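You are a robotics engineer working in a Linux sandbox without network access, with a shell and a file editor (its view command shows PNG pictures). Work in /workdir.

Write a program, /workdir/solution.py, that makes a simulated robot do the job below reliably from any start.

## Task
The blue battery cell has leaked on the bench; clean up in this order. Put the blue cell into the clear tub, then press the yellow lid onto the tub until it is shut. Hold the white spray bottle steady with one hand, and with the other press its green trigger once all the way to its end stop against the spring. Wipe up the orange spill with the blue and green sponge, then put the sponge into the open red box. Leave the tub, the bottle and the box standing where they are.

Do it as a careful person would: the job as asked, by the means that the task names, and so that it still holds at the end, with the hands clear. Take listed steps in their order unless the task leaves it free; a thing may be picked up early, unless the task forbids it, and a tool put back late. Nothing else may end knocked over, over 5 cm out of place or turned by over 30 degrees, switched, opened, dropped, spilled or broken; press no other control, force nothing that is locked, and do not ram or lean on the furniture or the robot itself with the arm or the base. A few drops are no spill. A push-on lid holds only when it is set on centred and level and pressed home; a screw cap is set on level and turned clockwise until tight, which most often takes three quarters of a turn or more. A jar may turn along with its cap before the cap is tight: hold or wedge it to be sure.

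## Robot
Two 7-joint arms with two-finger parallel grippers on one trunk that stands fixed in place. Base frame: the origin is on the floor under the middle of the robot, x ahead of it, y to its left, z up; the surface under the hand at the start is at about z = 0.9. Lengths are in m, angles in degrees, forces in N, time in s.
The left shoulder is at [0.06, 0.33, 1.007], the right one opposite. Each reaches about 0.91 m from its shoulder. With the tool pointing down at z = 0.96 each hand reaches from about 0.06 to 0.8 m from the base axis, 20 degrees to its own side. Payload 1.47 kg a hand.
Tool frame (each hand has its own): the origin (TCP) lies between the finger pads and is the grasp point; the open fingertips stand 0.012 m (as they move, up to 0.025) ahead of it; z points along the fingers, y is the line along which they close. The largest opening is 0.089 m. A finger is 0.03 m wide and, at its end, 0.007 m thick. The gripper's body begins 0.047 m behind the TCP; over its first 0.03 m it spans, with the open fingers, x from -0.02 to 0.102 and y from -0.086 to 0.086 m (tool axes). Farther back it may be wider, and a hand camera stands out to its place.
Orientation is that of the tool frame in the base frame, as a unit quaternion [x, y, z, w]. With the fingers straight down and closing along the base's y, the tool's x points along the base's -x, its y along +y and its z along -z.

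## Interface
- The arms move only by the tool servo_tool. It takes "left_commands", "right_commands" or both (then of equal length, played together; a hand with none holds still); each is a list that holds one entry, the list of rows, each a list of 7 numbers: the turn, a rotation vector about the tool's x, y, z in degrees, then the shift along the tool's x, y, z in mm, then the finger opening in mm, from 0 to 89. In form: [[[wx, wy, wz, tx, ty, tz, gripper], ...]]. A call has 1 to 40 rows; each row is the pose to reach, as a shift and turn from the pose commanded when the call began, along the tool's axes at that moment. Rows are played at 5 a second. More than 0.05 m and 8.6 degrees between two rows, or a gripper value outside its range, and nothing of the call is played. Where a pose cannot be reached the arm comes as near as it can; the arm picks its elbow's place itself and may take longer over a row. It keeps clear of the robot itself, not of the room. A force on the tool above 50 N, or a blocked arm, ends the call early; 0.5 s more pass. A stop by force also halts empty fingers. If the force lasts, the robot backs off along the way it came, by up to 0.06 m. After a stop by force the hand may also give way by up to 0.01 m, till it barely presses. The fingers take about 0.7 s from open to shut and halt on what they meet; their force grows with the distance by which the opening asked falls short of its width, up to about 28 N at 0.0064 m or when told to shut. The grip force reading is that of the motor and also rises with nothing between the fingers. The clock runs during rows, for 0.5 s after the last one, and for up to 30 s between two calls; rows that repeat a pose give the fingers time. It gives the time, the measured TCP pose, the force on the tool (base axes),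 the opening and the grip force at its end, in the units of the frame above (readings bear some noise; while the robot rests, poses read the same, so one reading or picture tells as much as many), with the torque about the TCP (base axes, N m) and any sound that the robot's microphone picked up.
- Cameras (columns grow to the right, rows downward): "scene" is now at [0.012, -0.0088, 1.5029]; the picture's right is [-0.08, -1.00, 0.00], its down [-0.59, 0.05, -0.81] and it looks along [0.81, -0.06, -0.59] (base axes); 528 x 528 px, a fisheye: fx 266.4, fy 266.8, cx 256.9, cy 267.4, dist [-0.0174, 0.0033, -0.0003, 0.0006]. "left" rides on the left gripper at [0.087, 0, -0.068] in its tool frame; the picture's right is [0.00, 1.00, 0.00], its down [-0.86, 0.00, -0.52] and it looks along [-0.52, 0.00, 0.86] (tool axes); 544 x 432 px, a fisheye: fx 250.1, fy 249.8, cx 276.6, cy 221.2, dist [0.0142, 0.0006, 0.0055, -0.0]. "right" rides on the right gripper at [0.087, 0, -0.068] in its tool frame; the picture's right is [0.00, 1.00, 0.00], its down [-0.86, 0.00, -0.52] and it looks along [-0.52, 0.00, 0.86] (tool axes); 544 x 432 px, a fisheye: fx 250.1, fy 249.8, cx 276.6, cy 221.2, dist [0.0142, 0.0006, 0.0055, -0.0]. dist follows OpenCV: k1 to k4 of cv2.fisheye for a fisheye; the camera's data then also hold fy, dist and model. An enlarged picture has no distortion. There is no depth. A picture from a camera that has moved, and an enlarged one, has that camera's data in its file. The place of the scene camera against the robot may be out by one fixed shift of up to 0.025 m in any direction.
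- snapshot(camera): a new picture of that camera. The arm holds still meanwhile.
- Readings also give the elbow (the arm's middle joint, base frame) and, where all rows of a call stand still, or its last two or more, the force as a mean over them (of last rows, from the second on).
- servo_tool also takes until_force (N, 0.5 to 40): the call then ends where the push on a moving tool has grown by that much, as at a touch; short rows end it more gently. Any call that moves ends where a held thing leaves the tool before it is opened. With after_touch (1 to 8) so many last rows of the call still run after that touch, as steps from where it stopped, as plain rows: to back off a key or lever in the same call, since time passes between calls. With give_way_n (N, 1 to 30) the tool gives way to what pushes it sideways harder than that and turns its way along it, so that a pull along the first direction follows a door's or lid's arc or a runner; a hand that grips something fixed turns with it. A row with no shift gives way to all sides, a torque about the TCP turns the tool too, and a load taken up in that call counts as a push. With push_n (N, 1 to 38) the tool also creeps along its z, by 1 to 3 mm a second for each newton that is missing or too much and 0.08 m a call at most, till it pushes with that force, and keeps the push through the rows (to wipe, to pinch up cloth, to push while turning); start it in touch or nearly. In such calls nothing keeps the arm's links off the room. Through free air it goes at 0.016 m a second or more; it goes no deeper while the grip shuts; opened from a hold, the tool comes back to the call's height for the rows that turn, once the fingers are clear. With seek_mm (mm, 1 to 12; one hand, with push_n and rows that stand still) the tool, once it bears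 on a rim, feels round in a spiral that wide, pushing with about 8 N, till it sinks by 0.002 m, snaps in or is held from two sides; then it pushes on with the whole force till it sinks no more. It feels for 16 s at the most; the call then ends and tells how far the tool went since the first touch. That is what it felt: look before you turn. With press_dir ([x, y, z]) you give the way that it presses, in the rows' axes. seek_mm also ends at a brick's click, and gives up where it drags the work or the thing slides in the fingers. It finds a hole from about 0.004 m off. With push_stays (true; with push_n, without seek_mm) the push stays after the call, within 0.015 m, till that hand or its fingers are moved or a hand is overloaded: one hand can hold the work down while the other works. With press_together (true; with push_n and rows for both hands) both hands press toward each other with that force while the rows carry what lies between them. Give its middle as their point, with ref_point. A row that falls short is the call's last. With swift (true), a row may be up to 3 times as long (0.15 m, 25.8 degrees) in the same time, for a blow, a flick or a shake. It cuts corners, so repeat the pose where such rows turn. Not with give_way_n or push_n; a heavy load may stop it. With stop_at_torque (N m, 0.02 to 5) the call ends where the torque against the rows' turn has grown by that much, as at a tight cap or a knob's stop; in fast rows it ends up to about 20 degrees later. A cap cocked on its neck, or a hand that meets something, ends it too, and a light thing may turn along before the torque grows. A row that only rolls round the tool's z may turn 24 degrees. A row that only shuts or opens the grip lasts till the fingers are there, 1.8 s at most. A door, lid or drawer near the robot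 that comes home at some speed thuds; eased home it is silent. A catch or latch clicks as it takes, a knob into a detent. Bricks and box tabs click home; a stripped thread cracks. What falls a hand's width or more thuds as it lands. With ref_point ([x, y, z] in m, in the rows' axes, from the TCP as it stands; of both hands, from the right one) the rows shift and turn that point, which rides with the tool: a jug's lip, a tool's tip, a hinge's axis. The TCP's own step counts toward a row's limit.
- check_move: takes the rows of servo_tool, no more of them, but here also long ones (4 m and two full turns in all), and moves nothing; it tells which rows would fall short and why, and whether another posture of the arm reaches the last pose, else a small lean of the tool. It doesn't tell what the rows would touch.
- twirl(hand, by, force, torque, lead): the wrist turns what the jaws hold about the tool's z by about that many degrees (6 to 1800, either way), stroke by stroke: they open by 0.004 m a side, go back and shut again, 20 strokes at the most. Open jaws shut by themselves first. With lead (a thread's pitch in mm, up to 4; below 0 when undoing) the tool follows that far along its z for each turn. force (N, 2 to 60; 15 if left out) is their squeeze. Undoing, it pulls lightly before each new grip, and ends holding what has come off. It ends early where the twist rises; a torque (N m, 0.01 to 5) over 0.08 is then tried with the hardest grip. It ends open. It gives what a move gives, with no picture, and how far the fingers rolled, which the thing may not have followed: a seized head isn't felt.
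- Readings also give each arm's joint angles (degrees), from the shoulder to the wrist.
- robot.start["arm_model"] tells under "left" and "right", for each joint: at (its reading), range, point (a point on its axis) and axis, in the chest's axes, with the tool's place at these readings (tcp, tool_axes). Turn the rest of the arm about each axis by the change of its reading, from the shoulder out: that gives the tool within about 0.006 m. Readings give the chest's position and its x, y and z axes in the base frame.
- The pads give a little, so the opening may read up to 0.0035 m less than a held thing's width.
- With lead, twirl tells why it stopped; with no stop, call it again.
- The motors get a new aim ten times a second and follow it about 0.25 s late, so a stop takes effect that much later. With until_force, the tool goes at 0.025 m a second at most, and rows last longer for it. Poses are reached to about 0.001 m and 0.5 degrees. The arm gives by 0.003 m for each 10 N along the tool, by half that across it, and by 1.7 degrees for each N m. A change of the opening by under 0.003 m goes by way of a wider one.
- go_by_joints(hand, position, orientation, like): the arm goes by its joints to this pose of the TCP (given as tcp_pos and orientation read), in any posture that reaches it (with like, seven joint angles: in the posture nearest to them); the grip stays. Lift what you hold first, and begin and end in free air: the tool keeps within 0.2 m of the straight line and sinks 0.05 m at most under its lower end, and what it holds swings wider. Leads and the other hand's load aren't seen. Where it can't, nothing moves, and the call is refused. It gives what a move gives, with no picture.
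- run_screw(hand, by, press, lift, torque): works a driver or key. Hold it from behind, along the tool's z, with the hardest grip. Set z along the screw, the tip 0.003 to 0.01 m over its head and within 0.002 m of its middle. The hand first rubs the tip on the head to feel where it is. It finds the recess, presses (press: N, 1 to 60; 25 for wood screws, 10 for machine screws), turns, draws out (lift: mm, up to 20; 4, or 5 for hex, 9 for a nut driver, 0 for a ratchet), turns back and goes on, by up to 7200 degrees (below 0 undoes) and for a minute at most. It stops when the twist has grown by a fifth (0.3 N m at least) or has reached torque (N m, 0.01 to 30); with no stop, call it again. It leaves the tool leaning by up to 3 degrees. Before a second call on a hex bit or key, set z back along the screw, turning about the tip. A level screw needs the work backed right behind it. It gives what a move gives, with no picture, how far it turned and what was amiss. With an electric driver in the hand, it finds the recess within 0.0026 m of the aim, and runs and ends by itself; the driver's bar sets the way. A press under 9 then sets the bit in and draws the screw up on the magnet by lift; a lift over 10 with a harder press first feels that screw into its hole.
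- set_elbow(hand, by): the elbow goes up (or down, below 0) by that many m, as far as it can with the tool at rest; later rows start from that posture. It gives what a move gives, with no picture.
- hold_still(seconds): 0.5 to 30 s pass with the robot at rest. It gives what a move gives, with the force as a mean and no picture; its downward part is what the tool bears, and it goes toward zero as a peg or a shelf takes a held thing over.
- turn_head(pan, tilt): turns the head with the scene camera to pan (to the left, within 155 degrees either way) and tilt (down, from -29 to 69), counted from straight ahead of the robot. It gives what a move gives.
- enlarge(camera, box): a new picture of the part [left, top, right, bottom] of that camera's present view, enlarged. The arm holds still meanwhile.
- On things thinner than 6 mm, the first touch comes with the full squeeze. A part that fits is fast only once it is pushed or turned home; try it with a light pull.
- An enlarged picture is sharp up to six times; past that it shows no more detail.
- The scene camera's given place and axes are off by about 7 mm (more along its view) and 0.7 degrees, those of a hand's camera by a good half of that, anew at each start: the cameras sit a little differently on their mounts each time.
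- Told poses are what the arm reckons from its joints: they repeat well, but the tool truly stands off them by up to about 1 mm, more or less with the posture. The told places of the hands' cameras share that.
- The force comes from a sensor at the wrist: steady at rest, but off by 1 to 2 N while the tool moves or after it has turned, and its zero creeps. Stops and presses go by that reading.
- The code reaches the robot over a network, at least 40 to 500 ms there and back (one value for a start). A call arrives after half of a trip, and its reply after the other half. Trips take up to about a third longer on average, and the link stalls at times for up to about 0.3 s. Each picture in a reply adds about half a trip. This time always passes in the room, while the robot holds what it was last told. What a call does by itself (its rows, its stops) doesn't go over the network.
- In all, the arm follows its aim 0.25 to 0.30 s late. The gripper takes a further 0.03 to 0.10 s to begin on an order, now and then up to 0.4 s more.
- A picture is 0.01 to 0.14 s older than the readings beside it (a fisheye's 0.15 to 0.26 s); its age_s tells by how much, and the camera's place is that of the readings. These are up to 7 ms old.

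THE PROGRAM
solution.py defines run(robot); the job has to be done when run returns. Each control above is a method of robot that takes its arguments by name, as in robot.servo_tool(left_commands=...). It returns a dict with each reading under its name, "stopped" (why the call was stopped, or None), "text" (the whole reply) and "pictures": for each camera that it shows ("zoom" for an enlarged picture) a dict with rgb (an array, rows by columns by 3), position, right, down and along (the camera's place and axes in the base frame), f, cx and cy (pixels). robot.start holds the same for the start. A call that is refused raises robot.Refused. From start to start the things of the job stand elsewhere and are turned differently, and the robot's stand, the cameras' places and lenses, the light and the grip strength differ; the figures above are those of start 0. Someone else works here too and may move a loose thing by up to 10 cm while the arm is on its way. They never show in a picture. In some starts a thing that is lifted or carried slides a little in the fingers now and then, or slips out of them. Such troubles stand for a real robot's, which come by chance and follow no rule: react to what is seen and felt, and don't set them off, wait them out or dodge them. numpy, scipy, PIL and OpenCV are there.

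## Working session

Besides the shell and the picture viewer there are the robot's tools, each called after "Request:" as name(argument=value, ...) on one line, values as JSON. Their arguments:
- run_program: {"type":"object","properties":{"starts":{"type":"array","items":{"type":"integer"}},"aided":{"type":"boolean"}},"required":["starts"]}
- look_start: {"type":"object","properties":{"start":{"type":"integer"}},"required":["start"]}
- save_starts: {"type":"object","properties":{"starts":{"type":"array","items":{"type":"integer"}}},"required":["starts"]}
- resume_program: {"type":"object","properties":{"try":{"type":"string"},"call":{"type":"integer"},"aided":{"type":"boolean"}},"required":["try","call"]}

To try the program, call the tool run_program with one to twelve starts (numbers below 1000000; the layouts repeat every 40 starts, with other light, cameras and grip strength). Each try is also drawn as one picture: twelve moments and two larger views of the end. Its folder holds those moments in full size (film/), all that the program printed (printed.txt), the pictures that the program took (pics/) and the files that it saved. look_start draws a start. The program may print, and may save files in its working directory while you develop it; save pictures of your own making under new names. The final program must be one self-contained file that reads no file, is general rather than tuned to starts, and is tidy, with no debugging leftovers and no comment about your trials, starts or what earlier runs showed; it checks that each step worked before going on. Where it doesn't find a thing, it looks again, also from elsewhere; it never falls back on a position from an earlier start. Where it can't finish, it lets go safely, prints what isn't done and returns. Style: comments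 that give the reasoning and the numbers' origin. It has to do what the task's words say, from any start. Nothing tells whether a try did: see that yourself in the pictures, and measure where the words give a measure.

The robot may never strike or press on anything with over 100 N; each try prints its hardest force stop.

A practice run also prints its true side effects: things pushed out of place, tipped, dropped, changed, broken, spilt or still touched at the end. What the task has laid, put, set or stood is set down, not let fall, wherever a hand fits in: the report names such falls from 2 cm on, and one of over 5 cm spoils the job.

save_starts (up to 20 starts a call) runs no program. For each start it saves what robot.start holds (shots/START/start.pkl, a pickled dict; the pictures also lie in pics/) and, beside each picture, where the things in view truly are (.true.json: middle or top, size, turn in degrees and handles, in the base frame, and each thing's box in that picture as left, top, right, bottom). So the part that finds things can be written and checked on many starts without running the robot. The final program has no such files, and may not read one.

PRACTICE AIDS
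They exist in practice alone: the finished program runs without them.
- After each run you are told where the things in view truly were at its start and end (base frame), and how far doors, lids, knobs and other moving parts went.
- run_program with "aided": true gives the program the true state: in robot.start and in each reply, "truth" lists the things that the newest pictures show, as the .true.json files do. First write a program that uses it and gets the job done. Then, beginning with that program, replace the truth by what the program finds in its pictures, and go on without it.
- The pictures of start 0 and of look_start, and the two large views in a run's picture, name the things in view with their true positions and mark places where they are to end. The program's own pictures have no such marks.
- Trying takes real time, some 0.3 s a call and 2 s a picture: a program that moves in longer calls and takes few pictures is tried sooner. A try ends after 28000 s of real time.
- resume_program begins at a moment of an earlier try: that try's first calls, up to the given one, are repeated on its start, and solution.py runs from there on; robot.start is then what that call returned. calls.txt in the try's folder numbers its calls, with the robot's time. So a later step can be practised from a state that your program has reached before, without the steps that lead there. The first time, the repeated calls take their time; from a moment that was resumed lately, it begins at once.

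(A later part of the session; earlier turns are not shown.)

```bash
cd /workdir; cat src/p52_find.py src/p54_tub.py src/p56_room.py src/p62_survey.py
```

```text
# ---------------------------------------------------------------- finding the coloured things

PATCH = 112                         # side of the small pictures in which things are fitted
ON_BENCH, ANY_WAY = [0, 1, 5], [0, 1, 2, 3, 4, 5]     # what may vary: shifts along x, y, z, turns about them


def coloured(thing):
    """The middle of the thing's coloured parts and the radius that they fill."""
    points = np.vstack([solid.outline() for colour, solid in thing.parts() if colour in COLOURS])
    middle = (points.min(0) + points.max(0)) / 2
    return middle, np.linalg.norm(points - middle, axis=1).max()


class Patch:
    """The surroundings of a thing in one view, as a pinhole camera aimed at it would show them."""

    def __init__(self, view, thing):
        middle, radius = coloured(thing)
        self.p, ahead = view.p, unit(middle - view.p)
        right = unit(np.cross(view.R[:, 1], ahead))
        self.R = np.column_stack([right, np.cross(ahead, right), ahead])
        spread = np.tan(np.arcsin(min(0.85, (1.15 * radius + 0.02) / np.linalg.norm(middle - view.p))))
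        self.focal = PATCH / 2 / spread
        self.detail = view.focal[0] / self.focal      # true pixels per pixel of the patch
        ticks = (np.arange(PATCH) - PATCH / 2) / self.focal
        self.colours = sorted({colour for colour, _ in PARTS[thing.name] if colour in COLOURS})
        self.free, red, *layers = view.sample(view.p + np.dstack([*np.meshgrid(ticks, ticks), np.ones((PATCH, PATCH))]) @ self.R.T,
                                              "free", "red", *self.colours)
        if thing.name != "box":      # its open lid may hide the thing
            self.free *= 1 - cv2.dilate(red, np.ones((3, 3)))
        self.seen = np.array(layers) * self.free

    def paint(self, parts):
        """What the layers would be, given the parts' colours, solids and outlines; far parts are painted first."""
        canvas = np.zeros((2 * PATCH, 2 * PATCH), np.uint8)
        for colour, _, outline in sorted(parts, key=lambda part: -part[1].distance(self.p)):
            d = (outline - self.p) @ self.R
            corners = 2 * (d[:, :2] / np.maximum(d[:, 2:], 0.02) * self.focal + PATCH / 2) + 0.5
            cv2.fillConvexPoly(canvas, cv2.convexHull((16 * corners).round().astype(np.int32)),
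                               self.colours.index(colour) + 1 if colour in self.colours else 0, shift=4)
        return self.free * [cv2.resize((canvas == i + 1).astype(np.float32), (PATCH, PATCH)) for i in range(len(self.colours))]


def painted(thing, patches):
    parts = [(colour, solid, solid.outline()) for colour, solid in thing.parts()]
    return [patch.paint(parts) for patch in patches]


def patches_of(thing, views):
    """Patches of the views that have the thing within their 62 degrees, or nearly."""
    return [Patch(view, thing) for view in views if unit(thing.middle() - view.p) @ view.R[:, 2] > 0.4]


def match(thing, views):
    """How well the thing, so placed, agrees with the views, from 0 to 1: the overlap of its colours
    with those seen in and closely round it. A thing that hardly shows gets little."""
    patches = patches_of(thing, views)
    both = either = 0.0
    for patch, drawn in zip(patches, painted(thing, patches)):
        near = blur(drawn.max(0), 3) > 0.05
        both += patch.detail * np.minimum(drawn, patch.seen).sum()
        either += patch.detail * (np.maximum(drawn, patch.seen) * near).sum()
    return both / (either + 20 * len(views) ** 0.5)


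def fit(thing, views, freedom, blurs=(5, 3, 2, 1, 1), axes=np.eye(3)):
    """Moves the thing, within its freedom along and about the axes, till it looks as in the views:
    Gauss-Newton steps on ever less blurred pictures. What the views leave open stays as it was."""
    patches = [patch for patch in patches_of(thing, views) if patch.free.any()]
    size = coloured(thing)[1]

    def moved(by):
        step = np.zeros(6)
        step[freedom] = by
        return Thing(thing.name, thing.p + axes @ step[:3], Rotation.from_rotvec(axes @ step[3:] / size).as_matrix() @ thing.R)

    for sigma in blurs if patches else ():
        nudge = 0.012 * size * (1 + sigma)
        drawn, *nudged = (painted(moved(by), patches) for by in np.vstack([np.zeros(len(freedom)), nudge * np.eye(len(freedom))]))
        normal, pull = 20 / size ** 2 * np.eye(len(freedom)), 0.0
        for i, patch in enumerate(patches):
            for c, seen in enumerate(patch.seen):
                slopes = np.array([blur(other[i][c] - drawn[i][c], sigma).ravel() for other in nudged]) / nudge
                miss = blur(seen - drawn[i][c], sigma).ravel()
                normal, pull = normal + patch.detail * slopes @ slopes.T, pull + patch.detail * slopes @ miss
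        thing = moved(np.clip(np.linalg.solve(normal, pull), -0.3 * size, 0.3 * size))
    return thing


def resting(name):
    """The ways a thing can lie: the height of its origin over the bench, its axes, and how likely
    that way is. The first is the usual one."""
    def turns(R, period):
        return turn(2, np.arange(0, period, 30)) @ R

    ways = {"lid": [(0, [np.eye(3)]), (SHUT_HEIGHT - LID_HEIGHT, [np.eye(3)])],
            "cell": [(0.0325, [np.eye(3)]), (0.009, turns(turn(1, 90), 180))],
            "sponge": [(0.016, turns(np.eye(3), 180)), (0.016, turns(turn(0, 180), 180)),
                       (0.033, turns(turn(0, 90), 360)), (0.048, turns(turn(1, 90), 360))]}
    return [(z, R, 0.9 if i else 1.0) for i, (z, axes) in enumerate(ways.get(name, [(0, turns(np.eye(3), 360))])) for R in axes]


def freedom_of(thing):
    return [0, 1] if thing.name == "lid" or thing.name == "cell" and standing(thing) else ON_BENCH


def search(name, views, prior):
    """Tries the thing, lying in every way, with each of its parts on each patch of that part's
    colour. prior(places) tells how likely places are. Gives the best fit and its match."""
    colours, centres = zip(*[(colour, solid.centre) for colour, solid in PARTS[name] if colour in COLOURS])
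    z, axes, usual = (np.array(column) for column in zip(*resting(name)))
    offsets = np.array(centres) @ np.swapaxes(axes, 1, 2)
    guesses = {}
    for view in views:
        for colour in set(colours):
            way, part = (index.astype(int) for index in grid(range(len(z)), np.nonzero(np.array(colours) == colour)[0]))
            for ray in view.blobs(colour):
                places = view.p + ray * ((BENCH + z[way] + offsets[way, part, 2] - view.p[2]) / ray[2])[:, None] - offsets[way, part]
                weight = prior(places) * usual[way]
                # A quick vote first: in how many views do the parts' middles fall on their colours?
                votes = weight * sum(other.sample((places + offsets[way, k])[None], colours[k])[0][0]
                                     for k in range(len(colours)) for other in views)
                for i in np.argsort(-votes)[:16]:
                    if votes[i] > 0:
                        guesses.setdefault((*(places[i] / 0.012).round(), way[i]), (Thing(name, places[i], axes[way[i]]), weight[i]))
    for keep, blurs in ((8, (7, 5, 3)), (3, (5, 3, 2, 1, 1)), (1, ())):
        likely = sorted(guesses.values(), key=lambda guess: -match(guess[0], views) * guess[1])[:keep]
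        guesses = {i: (fit(thing, views, freedom_of(thing), blurs), weight) for i, (thing, weight) in enumerate(likely)}
    return (guesses[0][0], match(guesses[0][0], views)) if guesses else (None, 0.0)

# ---------------------------------------------------------------- finding the tub

# The tub has no colour of its own, but three level circles show: radius, height, and weight.
# They are its rim, its label's upper edge and its foot.
TUB_CIRCLES = [(0.048, TUB_HEIGHT, 1.0), (0.047, 0.070, 0.3), (0.0428, 0.003, 1.0)]


def find_tub(views, middle, half, step, prior):
    """The place within a square where edges run best along the tub's circles, and the share of
    the circles that they cover. Doubled angles make an edge count whichever side is brighter."""
    places = sheet(at_height(middle, BENCH), half + 0.055, step)
    offsets = sheet(np.zeros(3), 0.055, step)
    twice = 2 * np.radians(azimuth(offsets))
    score, shown = 0.0, 0.0
    for radius, z, weight in TUB_CIRCLES:
        band = np.exp(-0.5 * ((np.linalg.norm(offsets, axis=-1) - radius) / (0.0005 + 0.7 * step)) ** 2)
        cosine = sine = seen = 0.0
        for view in views:
            grey, edge, free, tint = view.sample(places + z * UP, "grey", "edge", "free", "tint")
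            slopes = np.gradient(blur(grey, max(0.8, 0.001 / step)))
            angle, edge = 2 * np.arctan2(slopes[1], slopes[0]), edge * free * (blur(tint, 0.002 / step) < 0.15)
            cosine, sine, seen = cosine + edge * np.cos(angle), sine + edge * np.sin(angle), seen + free
        band *= weight / band.sum()
        score += cv2.filter2D(cosine, -1, band * np.cos(twice)) + cv2.filter2D(sine, -1, band * np.sin(twice))
        shown += cv2.filter2D(seen, -1, band)
    score /= np.maximum(shown, 0.6 * len(views) * sum(weight for *_, weight in TUB_CIRCLES))
    best = np.unravel_index((score * prior(places) * (np.abs(places - middle)[..., :2].max(-1) <= half)).argmax(), score.shape)
    return Thing("tub", places[best], np.eye(3)), float(score[best])

# ---------------------------------------------------------------- the bench, its fixtures and the spill

def edge_points(views):
    """Places of the edges that three pictures from nearby viewpoints show. Each pixel of the first
    is tried at all distances from 0.2 to 2 m, a pixel of parallax apart, against the other two.
    Also gives the places where lines of sight pass through the bench's plane to something lower."""
    for view in views:
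        view.layers["detail"] = np.tanh(8 * (blur(view.layers["grey"], 0.7) - blur(view.layers["grey"], 3)))
    own = views[0].layers
    rows, columns = own["grey"].shape
    rays = views[0].rays(np.dstack(np.meshgrid(np.arange(0, columns, 2), np.arange(0, rows, 2))))
    step, misses = 0.06, []
    for nearness in np.arange(0.5, 5, step):
        (a, free_a), (b, free_b) = (view.sample(views[0].p + rays / nearness, "detail", "free") for view in views[1:])
        miss = blur(np.abs(a - own["detail"][::2, ::2]) + np.abs(b - own["detail"][::2, ::2]), 1.5)
        misses.append(np.where(free_a * free_b > 0.5, miss, 0.55))      # what is hidden might match, too
    misses = np.array(misses)
    best = misses[1:-1].argmin(0) + 1
    before, least, after = (np.take_along_axis(misses, best[None] + k, 0)[0] for k in (-1, 0, 1))
    rival = np.where(np.abs(np.arange(len(misses))[:, None, None] - best) > 2, misses, 9).min(0)
    sure = (least < 0.6 * rival) & (own["free"][::2, ::2] > 0.5)
    # A match counts where its neighbours agree, and only on the edge itself, not in its halo.
    agree = sum(np.roll(sure, k, (0, 1)) & (np.abs(np.roll(best, k, (0, 1)) - best) < 2) for k in zip(*np.mgrid[-2:3, -2:3].reshape(2, -1)))
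    slope = np.hypot(*np.gradient(blur(own["grey"], 1)))
    sure &= (agree > 12) & (slope > np.maximum(0.015, 0.6 * cv2.dilate(slope, np.ones((7, 7)))))[::2, ::2]
    nearness = 0.5 + step * (best + (before - after) / (2 * np.maximum(before, after) - 2 * least + 1e-6))
    # The distance is unsure by 15 mm at 1 m, growing with its square. Taking the far end of that
    # sinks marks on the bench into it.
    distance = 1 / nearness[sure, None]
    points = views[0].p + rays[sure] * (distance + 0.015 * distance ** 2)
    down = rays[sure][points[:, 2] < BENCH - 0.12]
    return points[distance[:, 0] < 0.9], views[0].p + down * (BENCH - views[0].p[2]) / down[:, 2:]


class Fixtures:
    """Whatever else stands about, as columns under the points seen on it, in a grid of 1 cm."""
    LOW, CELLS = np.array([-0.3, -1.3, BENCH - 0.04]), np.array([160, 260, 64])

    def __init__(self, points):
        count = np.histogramdd(100 * (points[points[:, 2] > BENCH + 0.012] - self.LOW), [np.arange(n + 1) for n in self.CELLS])[0]
        filled = (count > 0) & (27 * ndimage.uniform_filter(count, 3) > 4.5)      # lone points are mismatches
        filled = np.maximum.accumulate(filled[..., ::-1], -1)[..., ::-1]
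        self.field = ndimage.distance_transform_edt(~filled, 0.01) if filled.any() else np.ones(self.CELLS)

    def distance(self, P):
        cells = 100 * (P.reshape(-1, 3) - self.LOW) - 0.5
        return ndimage.map_coordinates(self.field, cells.T, order=1, mode="nearest").reshape(P.shape[:-1])


def edge_contrast(views, lines, out, apart):
    """How much brighter it is just inside each line of points than outside. A camera beyond the
    line also sees the bench's side, whose lower edge misleads, so it counts for little."""
    steps = shown = 0.0
    for view in views:
        (inner, free), (outer, also) = (view.sample(lines + side * apart * out, "grey", "free") for side in (-1, 1))
        weight = free * also * np.where(((view.p - lines) * out).sum(-1) < 0, 1.0, 0.25)
        steps += (weight * np.clip(np.log((inner + 0.1) / (outer + 0.1)), -0.1, 0.3)).sum(-1)
        shown += weight.sum(-1)
    return steps / np.maximum(shown, 0.25 * len(views) * lines.shape[-2])


def find_bench(views, points, gaps):
    """The rectangle round the points, and short of the gaps, whose sides stand out best against the darker floor."""
    def side(az):
        out, along = heading(az), heading(az + 90)
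        depths = (points @ out).max() + np.arange(0.01, 0.8, 0.005)
        span = np.linspace((points @ along).min() - 0.1, (points @ along).max() + 0.1, 60)
        contrast = edge_contrast(views, depths[:, None, None] * out + span[:, None] * along + BENCH * UP, out, 0.005)
        contrast -= 0.003 * np.searchsorted(np.sort(gaps[(gaps @ along > span[0]) & (gaps @ along < span[-1]) & (gaps @ out > depths[0])] @ out), depths)
        return contrast.max(), depths[contrast.argmax()]

    yaw = max(np.arange(0, 90, 0.5), key=lambda yaw: sum(side(yaw + az)[0] ** 2 for az in (0, 90, 180, 270)))
    high, low = np.reshape([side(yaw + az)[1] for az in (0, 90, 180, 270)], (2, 2))
    return Bench(turn(2, yaw)[:2, :2] @ (high - low) / 2, yaw, (high + low) / 2)


def refine_edge(bench, view, p):
    """Shifts the bench so that its edge nearest to p lies where this close view shows it, if it does."""
    out, shifts = bench.outward(p), np.arange(-0.025, 0.025, 0.001)
    line = at_height(p, BENCH) + bench.inside(p) * out + np.linspace(-0.14, 0.14, 57)[:, None] * np.cross(UP, out)
    contrast = edge_contrast([view], line + shifts[:, None, None] * out, out, 0.002)
    if contrast.max() > 0.1:
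        bench.p = bench.p + np.median(shifts[contrast > 0.9 * contrast.max()]) * out


def find_spill(views, middle, half, step):
    """The points of a square on the bench that are orange in most of the views that show them.
    Gaps of 12 mm are filled, since a glare may lie on the liquid."""
    places = sheet(at_height(middle, BENCH), half, step)
    orange, free = np.swapaxes([view.sample(places, "orange", "free") for view in views], 0, 1)
    wet = (orange * free).sum(0) > 0.45 * np.maximum(free.sum(0), 0.5 * len(views))
    return places, ndimage.binary_fill_holes(wet | ndimage.binary_closing(wet, iterations=round(0.006 / step)))

# ---------------------------------------------------------------- looking over the bench

def scan(job, hand, cameras, R, cost):
    """Takes a hand's camera to the best of these places and gives three pictures from there,
    7 cm apart in a triangle, so that an edge of any direction shows its distance."""
    places, corners = cameras - R @ CAMERA, ring(0.04, 0, 3)
    found = job.plan.reach(hand, [(places + corner, R) for corner in corners], job.rig.opening[hand], cost, job.load(hand))
    i = job.go(hand, found, "to a lookout")
    views = [job.view(hand)]
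    for corner in corners[1::-1]:
        job.rig.move(hand, (places[i] + corner, R[i]))
        views.append(job.view(hand))
    return views


def near_lookout(job, hand, drift):
    """Fingers down, half a metre over the near edge: this shows the near half of the bench."""
    x, y, az = grid((0.28, 0.22, 0.16), (0.3, 0.36), (0, -15, 15))
    cameras = np.column_stack([x, y * (1 if hand == "left" else -1), 0 * x + BENCH + 0.5]) + drift
    return scan(job, hand, cameras, tool(az), np.abs(az) / 30 + 5 * (y - x))


def far_lookout(job, hand, middle):
    """Camera on top and as far out as the arm goes, to one side of the middle: the far half."""
    ahead, aside, tilt, az = grid(np.arange(-0.3, 0.11, 0.05), (0.28, 0.2, 0.1), (30, 40, 50), (0, -20, 20))
    way = azimuth(middle)
    cameras = at_height(middle, BENCH + 0.48) + ahead[:, None] * heading(way) + aside[:, None] * heading(way + (90 if hand == "left" else -90))
    return scan(job, hand, cameras, tool(way + az, tilt, 180), tilt / 40 + np.abs(az) / 40 - 8 * (ahead + aside))


def look_round(job):
    """Each hand's pictures from its near and its far lookout. Every further round looks from
    places 8 cm off in a new direction, so what was hidden may show."""
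    drift = 0.08 * heading(140 * job.rounds) * (job.rounds > 0)
    job.rounds += 1
    views = {hand: near_lookout(job, hand, drift) for hand in sorted(HANDS, key=lambda h: -abs(job.rig.pose(h)[0][1]))}
    if job.bench is None:
        find_things(job, ("box", "lid", "sponge"), [own[0] for own in views.values()])
    middle = np.mean([thing.p for thing in job.things.values()] or [(0.55, 0, BENCH)], 0) + drift
    for hand in sorted(HANDS, key=lambda h: np.linalg.norm(middle - job.rig.arms[h].shoulder)):
        views[hand] += far_lookout(job, hand, middle)
    return views


def find_things(job, names, views):
    """Notes those of the named things that show anywhere in the views. The things of one job lie
    together, so a place 0.8 m from the others counts half; that rules out look-alikes in the room."""
    for name in names:
        middle = np.mean([thing.p for thing in job.things.values()] or [(0.55, 0, BENCH)], 0)
        job.find(name, views, middle, 1.0, lambda places: 1 / (1 + ((places - middle) ** 2).sum(-1) / 0.8 ** 2))


def survey(job):
    """Finds the bench, the things, the spill, and everything else that stands in the way."""
    for hand in HANDS:
        job.rig.fingers(hand, OPEN)
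    own = look_round(job)
    for hand, views in own.items():
        error = mount_error(views)
        job.mount[hand] = job.mount[hand] + error
        for view in views:
            view.p = view.p + view.tool[1] @ error
    triples = [views[k:k + 3] for views in own.values() for k in (0, 3)]
    points, gaps = (np.vstack(column) for column in zip(*map(edge_points, triples)))
    views = [triple[0] for triple in triples]
    job.things, job.bench, job.plan.obstacles = Things(), None, {"bench": job.plan.obstacles["bench"]}
    find_things(job, ("box", "lid", "sponge"), views)
    job.bench = find_bench(views, np.array([job.things[name].p for name in ("box", "lid", *job.things)]), gaps)
    find_things(job, ("sponge", "bottle", "cell", "tub"), views)
    # What was seen within 2 cm of a thing is that thing; near a shoulder it is the arm.
    room = job.plan.room(np.column_stack([points, 0 * points[:, 0]])[:, None], ("bench",))
    apart = np.min([np.linalg.norm(points - arm.shoulder, axis=1) for arm in job.rig.arms.values()], 0)
    job.plan.obstacles.update(bench=job.bench.solids(), fixtures=[Fixtures(points[(room > 0.02) & (apart > 0.17)])])
    places, wet = find_spill(views, job.bench.p, 0.8, 0.004)
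    patches, _ = ndimage.label(wet & (job.bench.inside(places) > 0))
    sizes = np.bincount(patches[patches > 0], minlength=1)
    missing = [name for name in PARTS if name not in job.things] + ["spill"] * int(sizes.max() < 20)
    if missing:
        raise Trouble("not found: " + ", ".join(missing))
    job.spill = places[patches == sizes.argmax()]
```

```bash
cd /workdir; cat src/p60_job.py src/p90_main.py
```

```text
# ---------------------------------------------------------------- looking, going, picking, putting

CAMERA = np.array([0.087, 0.0, -0.068])     # a hand's camera in its tool axes
OPEN = 0.089
# The least match that counts as a find: about two thirds of what each thing gets in plain sight.
ENOUGH = {"box": 0.55, "lid": 0.55, "sponge": 0.5, "bottle": 0.42, "cell": 0.4, "tub": 0.26}


class Things(dict):
    def __missing__(self, name):
        raise Trouble(f"the {name} has not been found")


class Job:
    """What the robot knows of the bench, and the moves that all steps share."""

    def __init__(self, robot):
        self.rig = Rig(robot)
        self.plan = Planner(self.rig)
        self.mount = {hand: np.zeros(3) for hand in HANDS}
        self.things, self.bench, self.spill = Things(), None, None
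        self.rounds, self.sprayed = 0, False
        self.held = dict.fromkeys(HANDS)      # per hand: the thing, in tool axes
        self.rest = {}
        # Till the bench has been seen, the hands stay over anything as tall as the bottle.
        self.plan.obstacles["bench"] = [block((0.2, 2), 2, (0, BENCH + 0.28))]

    def note(self, thing):
        self.things[thing.name] = thing
        self.plan.obstacles[thing.name] = thing.solids()

    def load(self, hand):
        return self.held[hand].filling() if self.held[hand] else NO_LOAD

    def holder(self, name):
        return next((hand for hand in HANDS if self.held[hand] and self.held[hand].name == name), None)

    def holds(self, hand):
        """The cell and the lid keep the fingers apart; the sponge, which gives, shows as 3 to 5 N of grip force."""
        name = self.held[hand].name
        low, high = {"cell": (0.012, 0.024), "lid": (0.004, 0.013), "sponge": (0.008, 0.065)}[name]
        return low < self.rig.width(hand) < high and self.rig.state[hand + "_finger_force"] > 1.0

    def check_hold(self, hand):
        if not self.holds(hand):
            raise Trouble(f"the {self.held[hand].name} is not in the fingers")

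    def back_off(self, hand):
        """Takes a hand 6 cm up or back, whichever way has more room, unless it is in the open."""
        arm, (p, R) = self.rig.arms[hand], self.rig.pose(hand)
        ways = unit([UP, -R[:, 2], UP - R[:, 2], UP + unit(arm.shoulder - p)])
        steps = p + np.array([0, 0.02, 0.04, 0.06])[:, None, None] * ways
        room = self.plan.hand_room(steps, np.broadcast_to(R, steps.shape + (3,)), self.rig.opening[hand], self.load(hand))
        if room[0, 0] < 0.03:
            score = np.minimum(room, 0.04).sum(0) - (arm.spare_reach(steps[-1], R) < 0) * 0.03
            self.rig.glide(hand, steps[-1, score.argmax()], until_force=12)

    def go(self, hand, found, what):
        """Goes to the last posture of the first of the found runs to which there is a way; gives
        that run's candidate. Where the arm strays from the way, it is planned anew from there."""
        for _, candidate, postures in found:
            for _ in range(3):
                way = self.plan.way(hand, postures[-1], self.load(hand), self.bench)
                if way is None:
                    break
                if all(self.rig.swing(hand, q) for q in way):
                    return candidate
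        raise Trouble(f"the {hand} hand finds no way {what}")

    def parking(self, hand):
        """Postures of an arm drawn back to its own side, out of the other's way."""
        if not self.rest.get(hand):
            side = 1 if hand == "left" else -1
            x, y, az = grid((0.16, 0.22, 0.28), (0.38, 0.44, 0.50), (-30, 0, 30, 60))
            places = np.column_stack([x, side * y, 0 * x + BENCH + 0.42])
            self.rest[hand] = self.plan.reach(hand, [(places, tool(side * az))], OPEN, 3 * (x - y), other=None)
        return self.rest[hand]

    def park(self, hand):
        if not any(np.abs(self.rig.joints(hand) - postures[0]).max() < 15 for _, _, postures in self.parking(hand)):
            self.go(hand, self.parking(hand), "to its parking place")

    def alone(self, hand, poses, opening, cost=0.0, keep=1, **options):
        """Plans for one arm as if the other were parked."""
        other = self.plan.body(OTHER[hand], first(self.parking(OTHER[hand]), "parking place")[2][0], OPEN)
        return self.plan.reach(hand, poses, opening, cost, other=np.concatenate(other), keep=keep, **options)

    def nearer(self, p):
        return min(HANDS, key=lambda hand: np.linalg.norm(p - self.rig.arms[hand].shoulder))

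    def view(self, hand):
        """A picture of a hand's camera. Pictures are a quarter of a second old, hence the pause."""
        self.rig.call("hold_still", seconds=0.5)
        picture = self.rig.call("snapshot", camera=hand)["pictures"][hand]
        (p, R), other = self.rig.pose(hand), OTHER[hand]
        return View(picture, (p, R), self.mount[hand]).without(
            *self.plan.body(other, self.rig.joints(other), self.rig.width(other)), *self.plan.body(hand, self.rig.joints(hand), OPEN)[:2],
            placed(np.vstack([sight_spheres(self.rig.width(hand)), self.load(hand) + (0, 0, 0, 0.008)]), p, R))

    def viewpoints(self, hand, target, name, slant, unlike):
        """Tool poses that set the camera 0.22 m from a point of the named thing, their costs, and the
        room that the hand needs. The point lies 20 degrees off the tool's z, or as far from a load;
        the fingers begin at 45. The view should have that slant and differ from those in unlike."""
        az, lean, roll = grid(np.arange(0, 360, 30), (1, 20, 35, 50, 65), np.arange(0, 360, 30))
        sight, load = tool(az, lean, roll), self.load(hand)
        aside = np.degrees(np.arctan2(CAMERA[0] - load[:, 0] - load[:, 3], load[:, 2] - CAMERA[2]))
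        R = sight @ turn(1, np.clip(aside.min(initial=40) - 20, -8, 20))
        line = target - np.linspace(0.03, 0.22, 8)[:, None] * sight[:, None, :, 2]
        hidden = self.plan.room(np.concatenate([line, np.full(line.shape[:2] + (1,), 0.015)], -1),
                                ("bench",) if name == "box" else ("bench", name)) < 0
        cost = ((lean - slant) / 30) ** 2 + 4.0 * hidden
        if name == "bottle":      # from behind, its white head hides the green parts
            cost += 6 * np.maximum(0, heading(az) @ self.things[name].R[:, 0] - 0.3)
        for view in unlike:
            cost += 6 * np.maximum(0, sight[:, :, 2] @ unit(target - view.p) - 0.65)
        # An empty hand gets room to open there.
        return [(line[:, -1] - R @ CAMERA, R)], cost, load if self.held[hand] else hand_spheres(OPEN)[:20] + (0, 0, 0, 0.008)

    def face(self, hand, target, name="", slant=0, unlike=()):
        """A close view of a point, by this hand unless the other one gets a clearly better one."""
        def price(h):
            poses, cost, load = self.viewpoints(h, target, name, slant, unlike)
            return cheapest(self.alone(h, poses, self.rig.opening[h], cost, load=load))

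        own = price(hand)
        if own > 2 and price(OTHER[hand]) < own - 1.5:
            hand = OTHER[hand]
        poses, cost, load = self.viewpoints(hand, target, name, slant, unlike)
        self.park(OTHER[hand])
        self.go(hand, self.plan.reach(hand, poses, self.rig.opening[hand], cost, load), "to a viewpoint")
        return self.view(hand)

    def unmixed(self, name, views):
        """The views less the other things, which may hide the named one or share its colours."""
        others = [self.things[other].filling(0.006) for other in FILLING if other != name and other in self.plan.obstacles]
        return [view.without(*others) for view in views]

    def find(self, name, views, middle, radius, likely=lambda places: 1.0):
        """Notes a thing if the views show it within that radius, on the bench and not inside
        anything else; tells whether they do."""
        def prior(places):
            free = np.linalg.norm((places - middle)[..., :2], axis=-1) < radius
            if self.bench:
                probes = np.concatenate([places + 0.012 * UP, 0 * places[..., :1]], -1)[..., None, :]
                free &= (self.bench.inside(places) > -0.01) & (self.plan.room(probes, ("bench", "cell", name)) > 0.004)
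            return free * likely(places)

        views = self.unmixed(name, views)
        thing, quality = find_tub(views, middle, radius, 0.001 if radius < 0.2 else 0.003, prior) if name == "tub" else search(name, views, prior)
        if quality > ENOUGH[name]:
            self.note(thing)
        return quality > ENOUGH[name]

    def spot(self, name, view):
        """Whether a close view shows a thing within 2 cm of where it was; if so, its place is corrected."""
        before = self.things[name]
        if name == "tub":
            return self.find(name, [view], before.p, 0.02)
        views = self.unmixed(name, [view])
        thing = fit(before, views, freedom_of(before))
        if match(thing, views) < ENOUGH[name] or np.linalg.norm(thing.p - before.p) > 0.02:
            return False
        if name in ("box", "bottle"):      # one view leaves their places open, so the last three count
            views += before.views[:2]
            thing = fit(thing, views, ON_BENCH)
            thing.views = views
        self.note(thing)
        return True

    def inspect(self, name, hand=None, slant=0, unlike=()):
        """Looks at a thing from close by, and gives the picture that shows it. Someone may have moved
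        it by up to 10 cm; but a new place counts only if two views from different sides agree on it."""
        vain = []
        for _ in range(4):
            target = self.things[name].middle()
            view = self.face(hand or self.nearer(target), target, name, max(slant, 25 * len(vain[:1])), [*unlike, *vain])
            if self.spot(name, view):
                return view
            vain.append(view)
            if len(vain) > 1 and self.find(name, vain[-2:], target, 0.125):
                vain = []
        raise Trouble(f"the {name} is not where it was")

    def approach(self, hand, name, runs, opening, skip):
        """runs(thing) offers runs of poses at a thing, and their costs. Goes to the last pose of
        the best and looks once more from there, since someone may have moved the thing meanwhile;
        gives the run as that look corrects it. If the thing does not show where it was, it is
        inspected anew; if it then turns out to have stayed, it was only hidden."""
        stayed = False
        for _ in range(4):
            self.park(OTHER[hand])
            before = self.things[name]
            poses, cost = runs(before)
            i = self.go(hand, self.plan.reach(hand, poses, opening, cost, self.load(hand), skip), f"to the {name}")
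            if not self.spot(name, self.view(hand)) and not stayed:
                self.inspect(name, hand, 50 if name == "bottle" else 20)
                stayed = np.linalg.norm(self.things[name].p - before.p) < 0.01
            elif np.trace(before.R.T @ self.things[name].R) > 2.95:      # turned by under 13 degrees
                return [(p[i], R[i]) for p, R in runs(self.things[name])[0]]
        raise Trouble(f"the {name} does not stay put")

    def take(self, hand, name, squeeze):
        """Shuts the fingers on a thing and notes how it lies in the hand."""
        thing, (p, R) = self.things[name], self.rig.pose(hand)
        self.rig.fingers(hand, squeeze)
        self.held[hand] = Thing(name, R.T @ (thing.p - p), R.T @ thing.R)
        del self.plan.obstacles[name]

    def let_go(self, hand, opening):
        """Opens the fingers and notes the thing where they leave it."""
        held, (p, R) = self.held[hand], self.rig.pose(hand)
        self.rig.fingers(hand, opening)
        self.held[hand] = None
        self.note(Thing(held.name, p + R @ held.p, R @ held.R))

    def lower(self, hand, p, force=2.0, beyond=0.006):
        """Goes straight down to where the hand or its load should touch; tells whether it did.
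        A touch more than 15 mm too early is a mishap."""
        self.rig.move(hand, p + 0.015 * UP, until_force=6, rest=1)
        return bool(self.rig.glide(hand, p - beyond * UP, speed=0.012, until_force=force))


def first(found, what):
    if not found:
        raise Trouble(f"there is no {what}")
    return found[0]


def cheapest(found):
    return found[0][0] if found else np.inf


def holding(held, p, R):
    """Tool poses that bring a held thing, given in tool axes, to the poses p, R."""
    R = R @ held.R.T
    return p - R @ held.p, R

# ---------------------------------------------------------------- the whole job

# Each step, and the things that are looked for anew when it has gone wrong.
STEPS = [("look over the bench", survey, ()),
         ("put the cell into the tub", tub_the_cell, ("tub", "cell")),
         ("shut the tub", shut_the_tub, ("lid", "tub")),
         ("spray once", spray, ("bottle",)),
         ("wipe up the spill", wipe, ("box", "sponge")),
         ("put the sponge into the box", box_the_sponge, ("box", "sponge"))]


def recover(job, names):
    """After a mishap: notes what the hands have lost, takes them clear and looks for these things anew."""
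    job.rig.call("hold_still", seconds=1.0)
    for hand in HANDS:
        if job.held[hand] and not job.holds(hand):
            job.rig.fingers(hand, job.rig.width(hand) + 0.01)
            job.held[hand] = None
        job.back_off(hand)
    if names:
        for hand in HANDS:
            job.park(hand)
        views = [view for own in look_round(job).values() for view in own[::3]]
        for name in names:
            if not job.holder(name) and not (name == "tub" and lid_on_tub(job)):
                find_things(job, [name], views)


def persist(job, what, step, names=()):
    """Tries a step up to five times; every step takes up the work from where things stand."""
    for attempt in range(5):
        try:
            if attempt:
                recover(job, names)
            return step(job) or True
        except Trouble as trouble:
            print(f"While trying to {what}: {trouble}")
    return False


def stand_clear(job):
    """Sets down whatever is still in a hand, and parks both."""
    for hand in HANDS:
        if job.held[hand]:
            set_down(job, hand)
        job.back_off(hand)
    for hand in HANDS:
        job.park(hand)


def run(robot):
    job = Job(robot)
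    todo = list(STEPS)
    while todo and persist(job, *todo[0]):
        todo.pop(0)
    persist(job, "take the hands clear", stand_clear)
    print("Not done: " + "; ".join(what for what, *_ in todo) if todo else "All done.")
```

```bash
cd /workdir; cat src/p70_carry.py src/p78_box.py
```

```text
# ---------------------------------------------------------------- carrying the cell and the sponge

HOME = {"cell": "tub", "sponge": "box"}


def by_thickness(held):
    return held.name == "sponge" and abs(held.R[1, 2]) > 0.7


def openings(held):
    """Openings to approach, to hold and to let go. The sponge is soft, and is squeezed to about half."""
    if held.name == "sponge":
        return (0.070, 0.014, 0.044) if by_thickness(held) else (0.086, 0.038, 0.076)
    return (0.060, 0.0, 0.028) if held.name == "cell" else (0.030, 0.0, 0.030)


def standing(cell):
    return abs(cell.R[2, 2]) > 0.7


def grips(thing):
    """Costs and tool poses, in the thing's axes, that take it across its width from above. Leaning
    fingers reach farther, and so does a sponge taken by one end."""
    upright = thing.name == "cell" and standing(thing)
    along = heading(azimuth(thing.R[:, 2] if thing.name == "cell" and not upright else thing.R[:, 0]))
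    kinds = [(0, 0, 0), (20, 180, 0), (35, 180, 0), (50, 180, 0)]
    if thing.name == "sponge":
        kinds += [(20, 0, 0.03), (35, 0, 0.03), (35, 180, 0.03), (55, 180, 0.03)]
    for lean, roll, back in kinds:
        R = tool(azimuth(along), lean, roll)
        # The pads' middle is 12 mm ahead of the TCP and 12 mm from the tips, which are 30 mm wide.
        lowest = BENCH + (0.003 if thing.name == "cell" else 0.009) - 0.012 * R[2, 2] + 0.015 * abs(R[2, 0])
        pads = at_height(thing.p - back * along, thing.p[2] + 0.014 if upright else max(lowest, thing.p[2]))
        yield lean / 60 + 20 * back, (thing.R.T @ (pads - 0.012 * R[:, 2] - thing.p), thing.R.T @ R)


def grasp_runs(thing, grip):
    """The grasp, and the pose 7 cm back from it, halfway between upward and along the fingers."""
    if thing.name == "cell" and standing(thing):
        side, askew = np.arange(0, 360, 15), 0
    else:
        side, askew = grid((0, 180), (0, -10, 10, -20, 20))      # the fingers straighten a thing that lies askew
    axes = thing.turned(side + askew)
    p, R = thing.p + axes @ grip[0], axes @ grip[1]
    return [(p, R), (p + 0.07 * unit(UP - R[..., 2]), R)], np.abs(askew) / 10


def on_floor(held, R, shift, gap):
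    """TCP places, from the foot of the tub or box, that leave the held thing that gap over its floor."""
    filling = placed(FILLING[held.name], 0 * shift, R @ held.R)
    return shift - R @ held.p + (FLOOR + gap - (filling[..., 2] - filling[..., 3]).min(-1))[:, None] * UP


def cell_spots(held):
    """The cell standing or lying in the tub: tool places and axes, gaps and costs."""
    yaw, pitch, x, gap = grid(np.arange(0, 360, 15), (0, 90, 180, 270), (0, -0.012, 0.012, -0.024, 0.024), (0, 0.008))
    R = turn(2, yaw) @ turn(1, pitch) @ turn(2, 90 - azimuth(held.R[1])) @ held.R.T
    cost = np.where(R[:, 2, 2] < -0.3, np.abs(x) / 0.04 + gap / 0.008, np.inf)
    return on_floor(held, R, x[:, None] * heading(yaw), gap), R, gap, cost


def settling(p, R):
    """For poses of the sponge in the box's axes: how high its middle comes to rest when it tips
    about its lowest corner, and how far it would then lie beyond the walls, 144 x 94 mm apart."""
    rows, half = np.arange(len(p)), SPONGE_HALF
    face = (np.abs(R[:, 2]) / half * (1.3, 1.0, 0.8)).argmax(1)      # when in doubt, the worse face
    normal = R[rows, :, face] * np.sign(R[rows, 2, face])[:, None]
    tip = Rotation.from_rotvec(unit(np.cross(normal, UP) + 1e-9) * np.arccos(np.clip(normal[:, 2:], -1, 1))).as_matrix()
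    corners = p[:, None] + (balls((-1, 1), (-1, 1), (-1, 1), 0)[:, :3] * half) @ np.swapaxes(R, 1, 2)
    pivot = corners[rows, corners[..., 2].argmin(1)][:, None]
    lying = pivot + (corners - pivot) @ np.swapaxes(tip, 1, 2)
    return FLOOR + half[face], (np.abs(lying[..., :2]) - (0.072, 0.047)).max((1, 2))


def best_of_each(cost, kind, count):
    """Indices of the few cheapest of each kind, cheapest first."""
    order = np.lexsort((cost, kind))
    order = order[np.arange(len(order)) - np.searchsorted(kind[order], kind[order]) < count]
    return order[np.argsort(cost[order])]


def sponge_spots(job, hand, held):
    """The same for the sponge, in the box's axes. Room is short between the walls, the open lid
    and the end of the arm's reach, so random poses are bred for wide margins and for a sponge
    that sinks little and ends under the rim."""
    box, arm, random = job.things["box"], job.rig.arms[hand], np.random.default_rng(0)
    count = 30000
    lean = random.normal(0, (12, 35, 15), (count, 3)) + random.integers(4, size=(count, 3)) * (90, 0, 180)
    R = turn(2, lean[:, 2]) @ turn(1, lean[:, 1]) @ turn(0, lean[:, 0]) @ held.R.T
    R[:count // 3] = Rotation.random(count // 3, random).as_matrix()
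    low, high = np.array([(-0.045, 0.045), (-0.025, 0.025), (0, 0.03)]).T      # its place, and the gap under it
    spot = random.uniform(low, high, (count, 3)) * random.random((count, 1))
    for step in (0.2, 0.15, 0.1, 0.07, 0.05, 0.03, 0.02, 0.0):
        p = on_floor(held, R, spot * (1, 1, 0), spot[:, 2])
        over = box.p + p @ box.R.T + (0.072 - spot[:, 2:]) * UP
        margin = np.where(R[:, 2, 2] < 0, arm.spare_reach(over, box.R @ R) + 0.004, -1)
        some = np.argsort(margin < -0.03, kind="stable")[:5000]
        p, R, spot, margin = p[some], R[some], spot[some], margin[some]
        for rise in (0, 0.02, 0.045):
            margin = np.minimum(margin, job.plan.hand_room(
                box.p + p @ box.R.T + rise * UP, box.R @ R, openings(held)[2], held.filling(), ("bench", "sponge")))
        middle = p + R @ held.p
        rest, beyond = settling(middle, R @ held.R)
        sink = middle[:, 2] - rest
        cost = (np.interp(sink, (0, 0.017, 0.04, 0.1), (0, 0.7, 3, 30)) + np.interp(margin, (-1, 0.002, 0.008), (1000, 2.5, 0))
                + np.maximum(np.interp(rest, (0.019, 0.033, 0.048), (0, 0.8, 6)), np.interp(beyond, (-0.002, 0.02), (0, 5))))
        best = best_of_each(cost, (4 * R[:, :, 2]).round() @ (1, 9, 81) + 999 * (R[:, :2, 0] > 0) @ (1, 2), 12)[:200]
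        result = p[best], R[best], spot[best, 2], np.where((margin[best] > 0.002) & (sink[best] < 0.041), cost[best], np.inf)
        parents = np.concatenate([best, random.choice(best, 2000)])
        noise = random.normal(0, step, (len(parents), 6))
        noise[:len(best)] = 0
        R = Rotation.from_rotvec(noise[:, :3]).as_matrix() @ R[parents]
        spot = np.clip(spot[parents] + 0.05 * noise[:, 3:], low, high)
    return result


def face_down(held):
    """The sponge's axes when it lies flat under the fingers, whichever face is up."""
    return turn(0, 0 if held.R[2, 2] < 0 else 180)


def stow_runs(job, hand, held):
    """For a place of the tub or box: the poses that set the held thing in, and those over its rim."""
    p, R, gap, cost = cell_spots(held) if held.name == "cell" else sponge_spots(job, hand, held)

    def runs(home):
        low, axes = home.p + p @ home.R.T, home.R @ R
        return [(low, axes), (low + (home.middle()[2] - BENCH + 0.012 - gap)[:, None] * UP, axes)], cost
    return runs


def in_hand(name, grip):
    return Thing(name, -grip[1].T @ grip[0], grip[1].T)


def grasp_cost(job, hand, thing, grip):
    poses, cost = grasp_runs(thing, grip)
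    return cheapest(job.alone(hand, poses, openings(in_hand(thing.name, grip))[0], cost, skip=(thing.name, "bench")))


def stow_cost(job, hand, held):
    poses, cost = stow_runs(job, hand, held)(job.things[HOME[held.name]])
    return cheapest(job.alone(hand, poses, openings(held)[2], cost, load=held.filling(), skip=(held.name, "bench")))


def choose_grip(job, name, errand):
    """The hand and grip that take a thing best and also serve for what is to be done with it."""
    options = []
    for hand in HANDS:
        for cost, grip in grips(job.things[name]):
            cost += grasp_cost(job, hand, job.things[name], grip)
            if np.isfinite(cost):
                options.append((cost + errand(hand, in_hand(name, grip)), hand, grip))
    options = sorted((o for o in options if np.isfinite(o[0])), key=lambda o: o[0])
    return first(options, f"way to take the {name}")[1:]


def pick(job, name, hand, grip):
    wide, squeeze, _ = openings(in_hand(name, grip))
    job.rig.fingers(hand, wide)
    (p, R), (over, _) = job.approach(hand, name, lambda thing: grasp_runs(thing, grip), wide, (name, "bench"))
    job.rig.move(hand, (over, R), p + 0.7 * (over - p))
    job.rig.move(hand, p, until_force=6)
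    job.take(hand, name, squeeze)
    job.rig.move(hand, over, speed=0.1)
    job.check_hold(hand)


def set_down(job, hand, suits=lambda thing: True):
    """Sets the held thing on a free spot of the bench, the way up that it was taken; the sponge,
    which may have changed hands, goes on the face that is turned away from the fingers."""
    held, level = job.held[hand], job.things[job.held[hand].name]
    if held.name == "sponge":
        face = (np.abs(held.R[2]) / SPONGE_HALF).argmax()
        level = Thing("sponge", (BENCH + SPONGE_HALF[face]) * UP, Rotation.align_vectors(-UP, held.R[2] * np.eye(3)[face])[0].as_matrix())
    x, y, yaw = grid(np.arange(0.2, 0.7, 0.05), np.arange(-0.6, 0.61, 0.05), np.arange(0, 360, 45))
    places, axes = np.column_stack([x, y, 0 * x + level.p[2]]), level.turned(yaw)
    room = job.plan.room(np.column_stack([places, 0 * x])[:, None], ("bench",))
    cost = np.where((room > 0.08) & (job.bench.inside(places) > 0.025), 5 * np.hypot(x - 0.45, y)
                    + np.interp(np.minimum(room, job.bench.inside(places)), (0, 0.08, 0.15), (6, 1, 0)), np.inf)
    p, R = holding(held, places, axes)
    job.park(OTHER[hand])
    runs = job.plan.reach(hand, [(p, R), (p + 0.06 * UP, R)], openings(held)[0],
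                          cost, job.load(hand), () if held.name == "lid" else ("bench",), keep=60)
    i = job.go(hand, (run for run in runs if suits(Thing(held.name, places[run[1]], axes[run[1]]))), "to a free spot")
    job.lower(hand, p[i], beyond=0.012)
    job.let_go(hand, openings(held)[0])
    job.back_off(hand)


def stow(job, hand):
    """Sets the cell into the tub or the sponge into the box."""
    held = job.held[hand]
    release = openings(held)[2]
    (p, R), (over, _) = job.approach(hand, HOME[held.name], stow_runs(job, hand, held), release, ("bench",))
    job.check_hold(hand)
    job.rig.move(hand, (over, R))
    job.lower(hand, p, beyond=0.008)
    if (job.rig.pose(hand)[0] + R @ held.p)[2] > BENCH + 0.065:      # it would sink by more than 45 mm
        job.rig.move(hand, over, speed=0.08)
        raise Trouble(f"the {held.name} does not go down into the {HOME[held.name]}")
    job.let_go(hand, release)
    job.rig.move(hand, over, speed=0.08)


def cell_in_tub(job):
    x, y, z = job.things["cell"].p - job.things["tub"].p
    return z < 0.045 and np.hypot(x, y) < 0.042


def tub_the_cell(job):
    """A grip that cannot reach into the tub comes last: the cell is then set down halfway and taken anew."""
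    job.inspect("tub")
    for _ in range(3):
        if not job.holder("cell"):
            if cell_in_tub(job):
                return
            pick(job, "cell", *choose_grip(job, "cell", lambda hand, held: min(stow_cost(job, hand, held), 12.0)))
        hand = job.holder("cell")
        if np.isfinite(stow_cost(job, hand, job.held[hand])):
            stow(job, hand)
            if not job.spot("cell", job.view(hand)):      # from straight above a standing cell shows no blue
                job.inspect("cell", hand, 20)
        else:
            takers = [(cost + stow_cost(job, h, in_hand("cell", grip)), h, grip) for h in HANDS for cost, grip in grips(job.things["cell"])]
            _, taker, grip = min(takers, key=lambda taker: taker[0])
            set_down(job, hand, lambda cell: grasp_cost(job, taker, cell, grip) < 2.0)
    if job.holder("cell") or not cell_in_tub(job):
        raise Trouble("the cell is not in the tub")

# ---------------------------------------------------------------- the sponge into the box

# Across the sponge's width the fingers have no room to open in the box. So the other hand takes it
# over across its thickness: from an end or a corner (degrees round from a long side, and where the
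# pads' middle lies on it).
THICKNESS_GRIPS = [(90, -0.039, 0.0), (55, -0.033, 0.020), (30, -0.027, 0.021)]
HALF_TURNS = [np.eye(3), turn(0, 180), turn(1, 180), turn(2, 180)]      # these leave its shape as it is


def boxing_grips(job, hand):
    """The grips across the thickness, in the sponge's axes, with what it costs this hand to box it so."""
    options = []
    for angle, x, y in THICKNESS_GRIPS:
        for roll in (90, -90):
            R = tool(angle - 90, 90, roll)
            grip = np.array([x, y, 0]) - 0.012 * R[:, 2], R
            options.append((stow_cost(job, hand, in_hand("sponge", grip)), grip))
    return options


def choose_meeting(job, giver, offers):
    """The grip, of those offered with their costs, and the pose of the sponge in which both hands
    can hold it, low over the bench in front of the robot and with the fingers leaning toward each other."""
    taker, held, random = OTHER[giver], job.held[giver], np.random.default_rng(0)
    fist = placed(hand_spheres(job.rig.opening[giver]), -held.R.T @ held.p, held.R.T)
    options = []
    for cost, (p, R) in sorted(offers, key=lambda offer: offer[0]):
        for flip in HALF_TURNS:
            grip = flip @ p, flip @ R
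            taken = in_hand("sponge", grip)
            wide = openings(taken)[0]
            room = min(gap(placed(hand_spheres(opening), *grip), fist) for opening in openings(taken)[:2])
            if room < 0.003 or cost >= min(options, default=(np.inf,))[0] - 1:
                continue
            places = random.uniform((0.3, -0.15, BENCH + 0.1), (0.5, 0.15, BENCH + 0.35), (3000, 3))
            axes = Rotation.random(3000, random).as_matrix()
            (p1, R1), (p2, R2) = holding(held, places, axes), holding(taken, places, axes)
            across = np.array([0.3, -1 if giver == "left" else 1, -0.5])
            awkward = (2 - R1[:, :, 2] @ unit(across) - R2[:, :, 2] @ unit(across * (1, -1, 1)) + 3 * (places[:, 2] - BENCH - 0.1)
                       + np.maximum(0, 1 - room / 0.01) + np.where(job.bench.inside(places) > 0.03, cost, np.inf))
            for total, i, postures in job.plan.reach(giver, [(p1, R1), (p1 - 0.06 * R1[:, :, 2], R1)], OPEN, awkward, job.load(giver), other=None, keep=6):
                other = np.concatenate(job.plan.body(giver, postures[0], job.rig.opening[giver]))
                run = [(p2[i], R2[i]), (p2[i] - 0.06 * R2[i, :, 2], R2[i])]
                for more, _, _ in job.plan.reach(taker, run, wide, other=other, keep=1):
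                    options.append((total + more, len(options), postures[0], grip))
    return first(sorted(options), "place where both hands can hold the sponge")[2:]


def hand_over(job, giver, offers):
    taker, held = OTHER[giver], job.held[giver]
    job.park(taker)
    posture, grip = choose_meeting(job, giver, offers)
    job.go(giver, [(0, 0, [posture])], "to the other hand")
    job.check_hold(giver)
    p, R = job.rig.pose(giver)
    job.note(Thing("sponge", p + R @ held.p, R @ held.R))
    sponge, (wide, squeeze, _) = job.things["sponge"], openings(in_hand("sponge", grip))
    there, axes = sponge.p + sponge.R @ grip[0], sponge.R @ grip[1]
    try:
        job.rig.fingers(taker, wide)
        job.go(taker, job.plan.reach(taker, [(there, axes), (there - 0.06 * axes[:, 2], axes)], wide, skip=("sponge",)), "to the sponge")
        # Between the pads the sponge may have slid or turned.
        views = [job.view(taker)]
        seen = fit(sponge, views, [0, 2, 4], axes=R)
        if match(seen, views) > max(match(sponge, views) + 0.15, ENOUGH["sponge"]):
            job.note(seen)
            there, axes = seen.p + seen.R @ grip[0], seen.R @ grip[1]
        job.check_hold(giver)
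        job.rig.move(taker, (there - 0.05 * axes[:, 2], axes), there, until_force=5)
        job.take(taker, "sponge", squeeze)
        if not job.holds(taker):
            job.held[taker] = None
            job.rig.fingers(taker, wide)
            job.rig.move(taker, there - 0.06 * axes[:, 2])
            raise Trouble("the other hand did not get hold of the sponge")
    finally:
        job.plan.obstacles.pop("sponge", None)
    job.rig.fingers(giver, OPEN)
    job.held[giver] = None
    job.rig.move(giver, p - 0.06 * R[:, 2], speed=0.08)
    job.check_hold(taker)
    job.park(giver)


def sponge_in_box(job, view):
    """Whether a view from above has at least 12 square cm of the sponge's colours, half of its
    smallest face, in the box's opening, with no more than a tenth of that patch beyond the walls."""
    box = job.things["box"]
    places = sheet(box.middle(), 0.14, 0.002)
    patches, _ = ndimage.label(blur(sum(view.sample(places, "blue", "green")), 1) > 0.4)
    within = (np.abs((places - box.p) @ box.R)[..., :2] < (0.078, 0.053)).all(-1)
    sponge = np.isin(patches, patches[within]) & (patches > 0)
    return (sponge & within).sum() > max(300, 0.9 * sponge.sum())


def box_the_sponge(job):
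    if not job.holder("sponge"):
        if sponge_in_box(job, job.inspect("box")):
            return
        job.inspect("sponge")
        pick(job, "sponge", *choose_grip(job, "sponge", lambda hand, held: float(hand == job.nearer(job.things["box"].p))))
    offers = {hand: boxing_grips(job, hand) for hand in HANDS}
    best = {hand: min(cost for cost, _ in offers[hand]) for hand in HANDS}
    for _ in range(2):
        hand = job.holder("sponge")
        taker, held = OTHER[hand], job.held[hand]
        if stow_cost(job, hand, held) + 6 * (not by_thickness(held)) <= min(best[taker] + 1, best[hand] + 3):
            break
        # If only this hand gets to the box, the other takes the sponge in any way and hands it back.
        hand_over(job, hand, offers[taker] if best[taker] + 1 <= best[hand] + 3 else [(0.0, grip) for _, grip in offers[taker]])
    hand = job.holder("sponge")
    stow(job, hand)
    if not sponge_in_box(job, job.inspect("box", hand)):
        raise Trouble("the sponge is not in the box")
```

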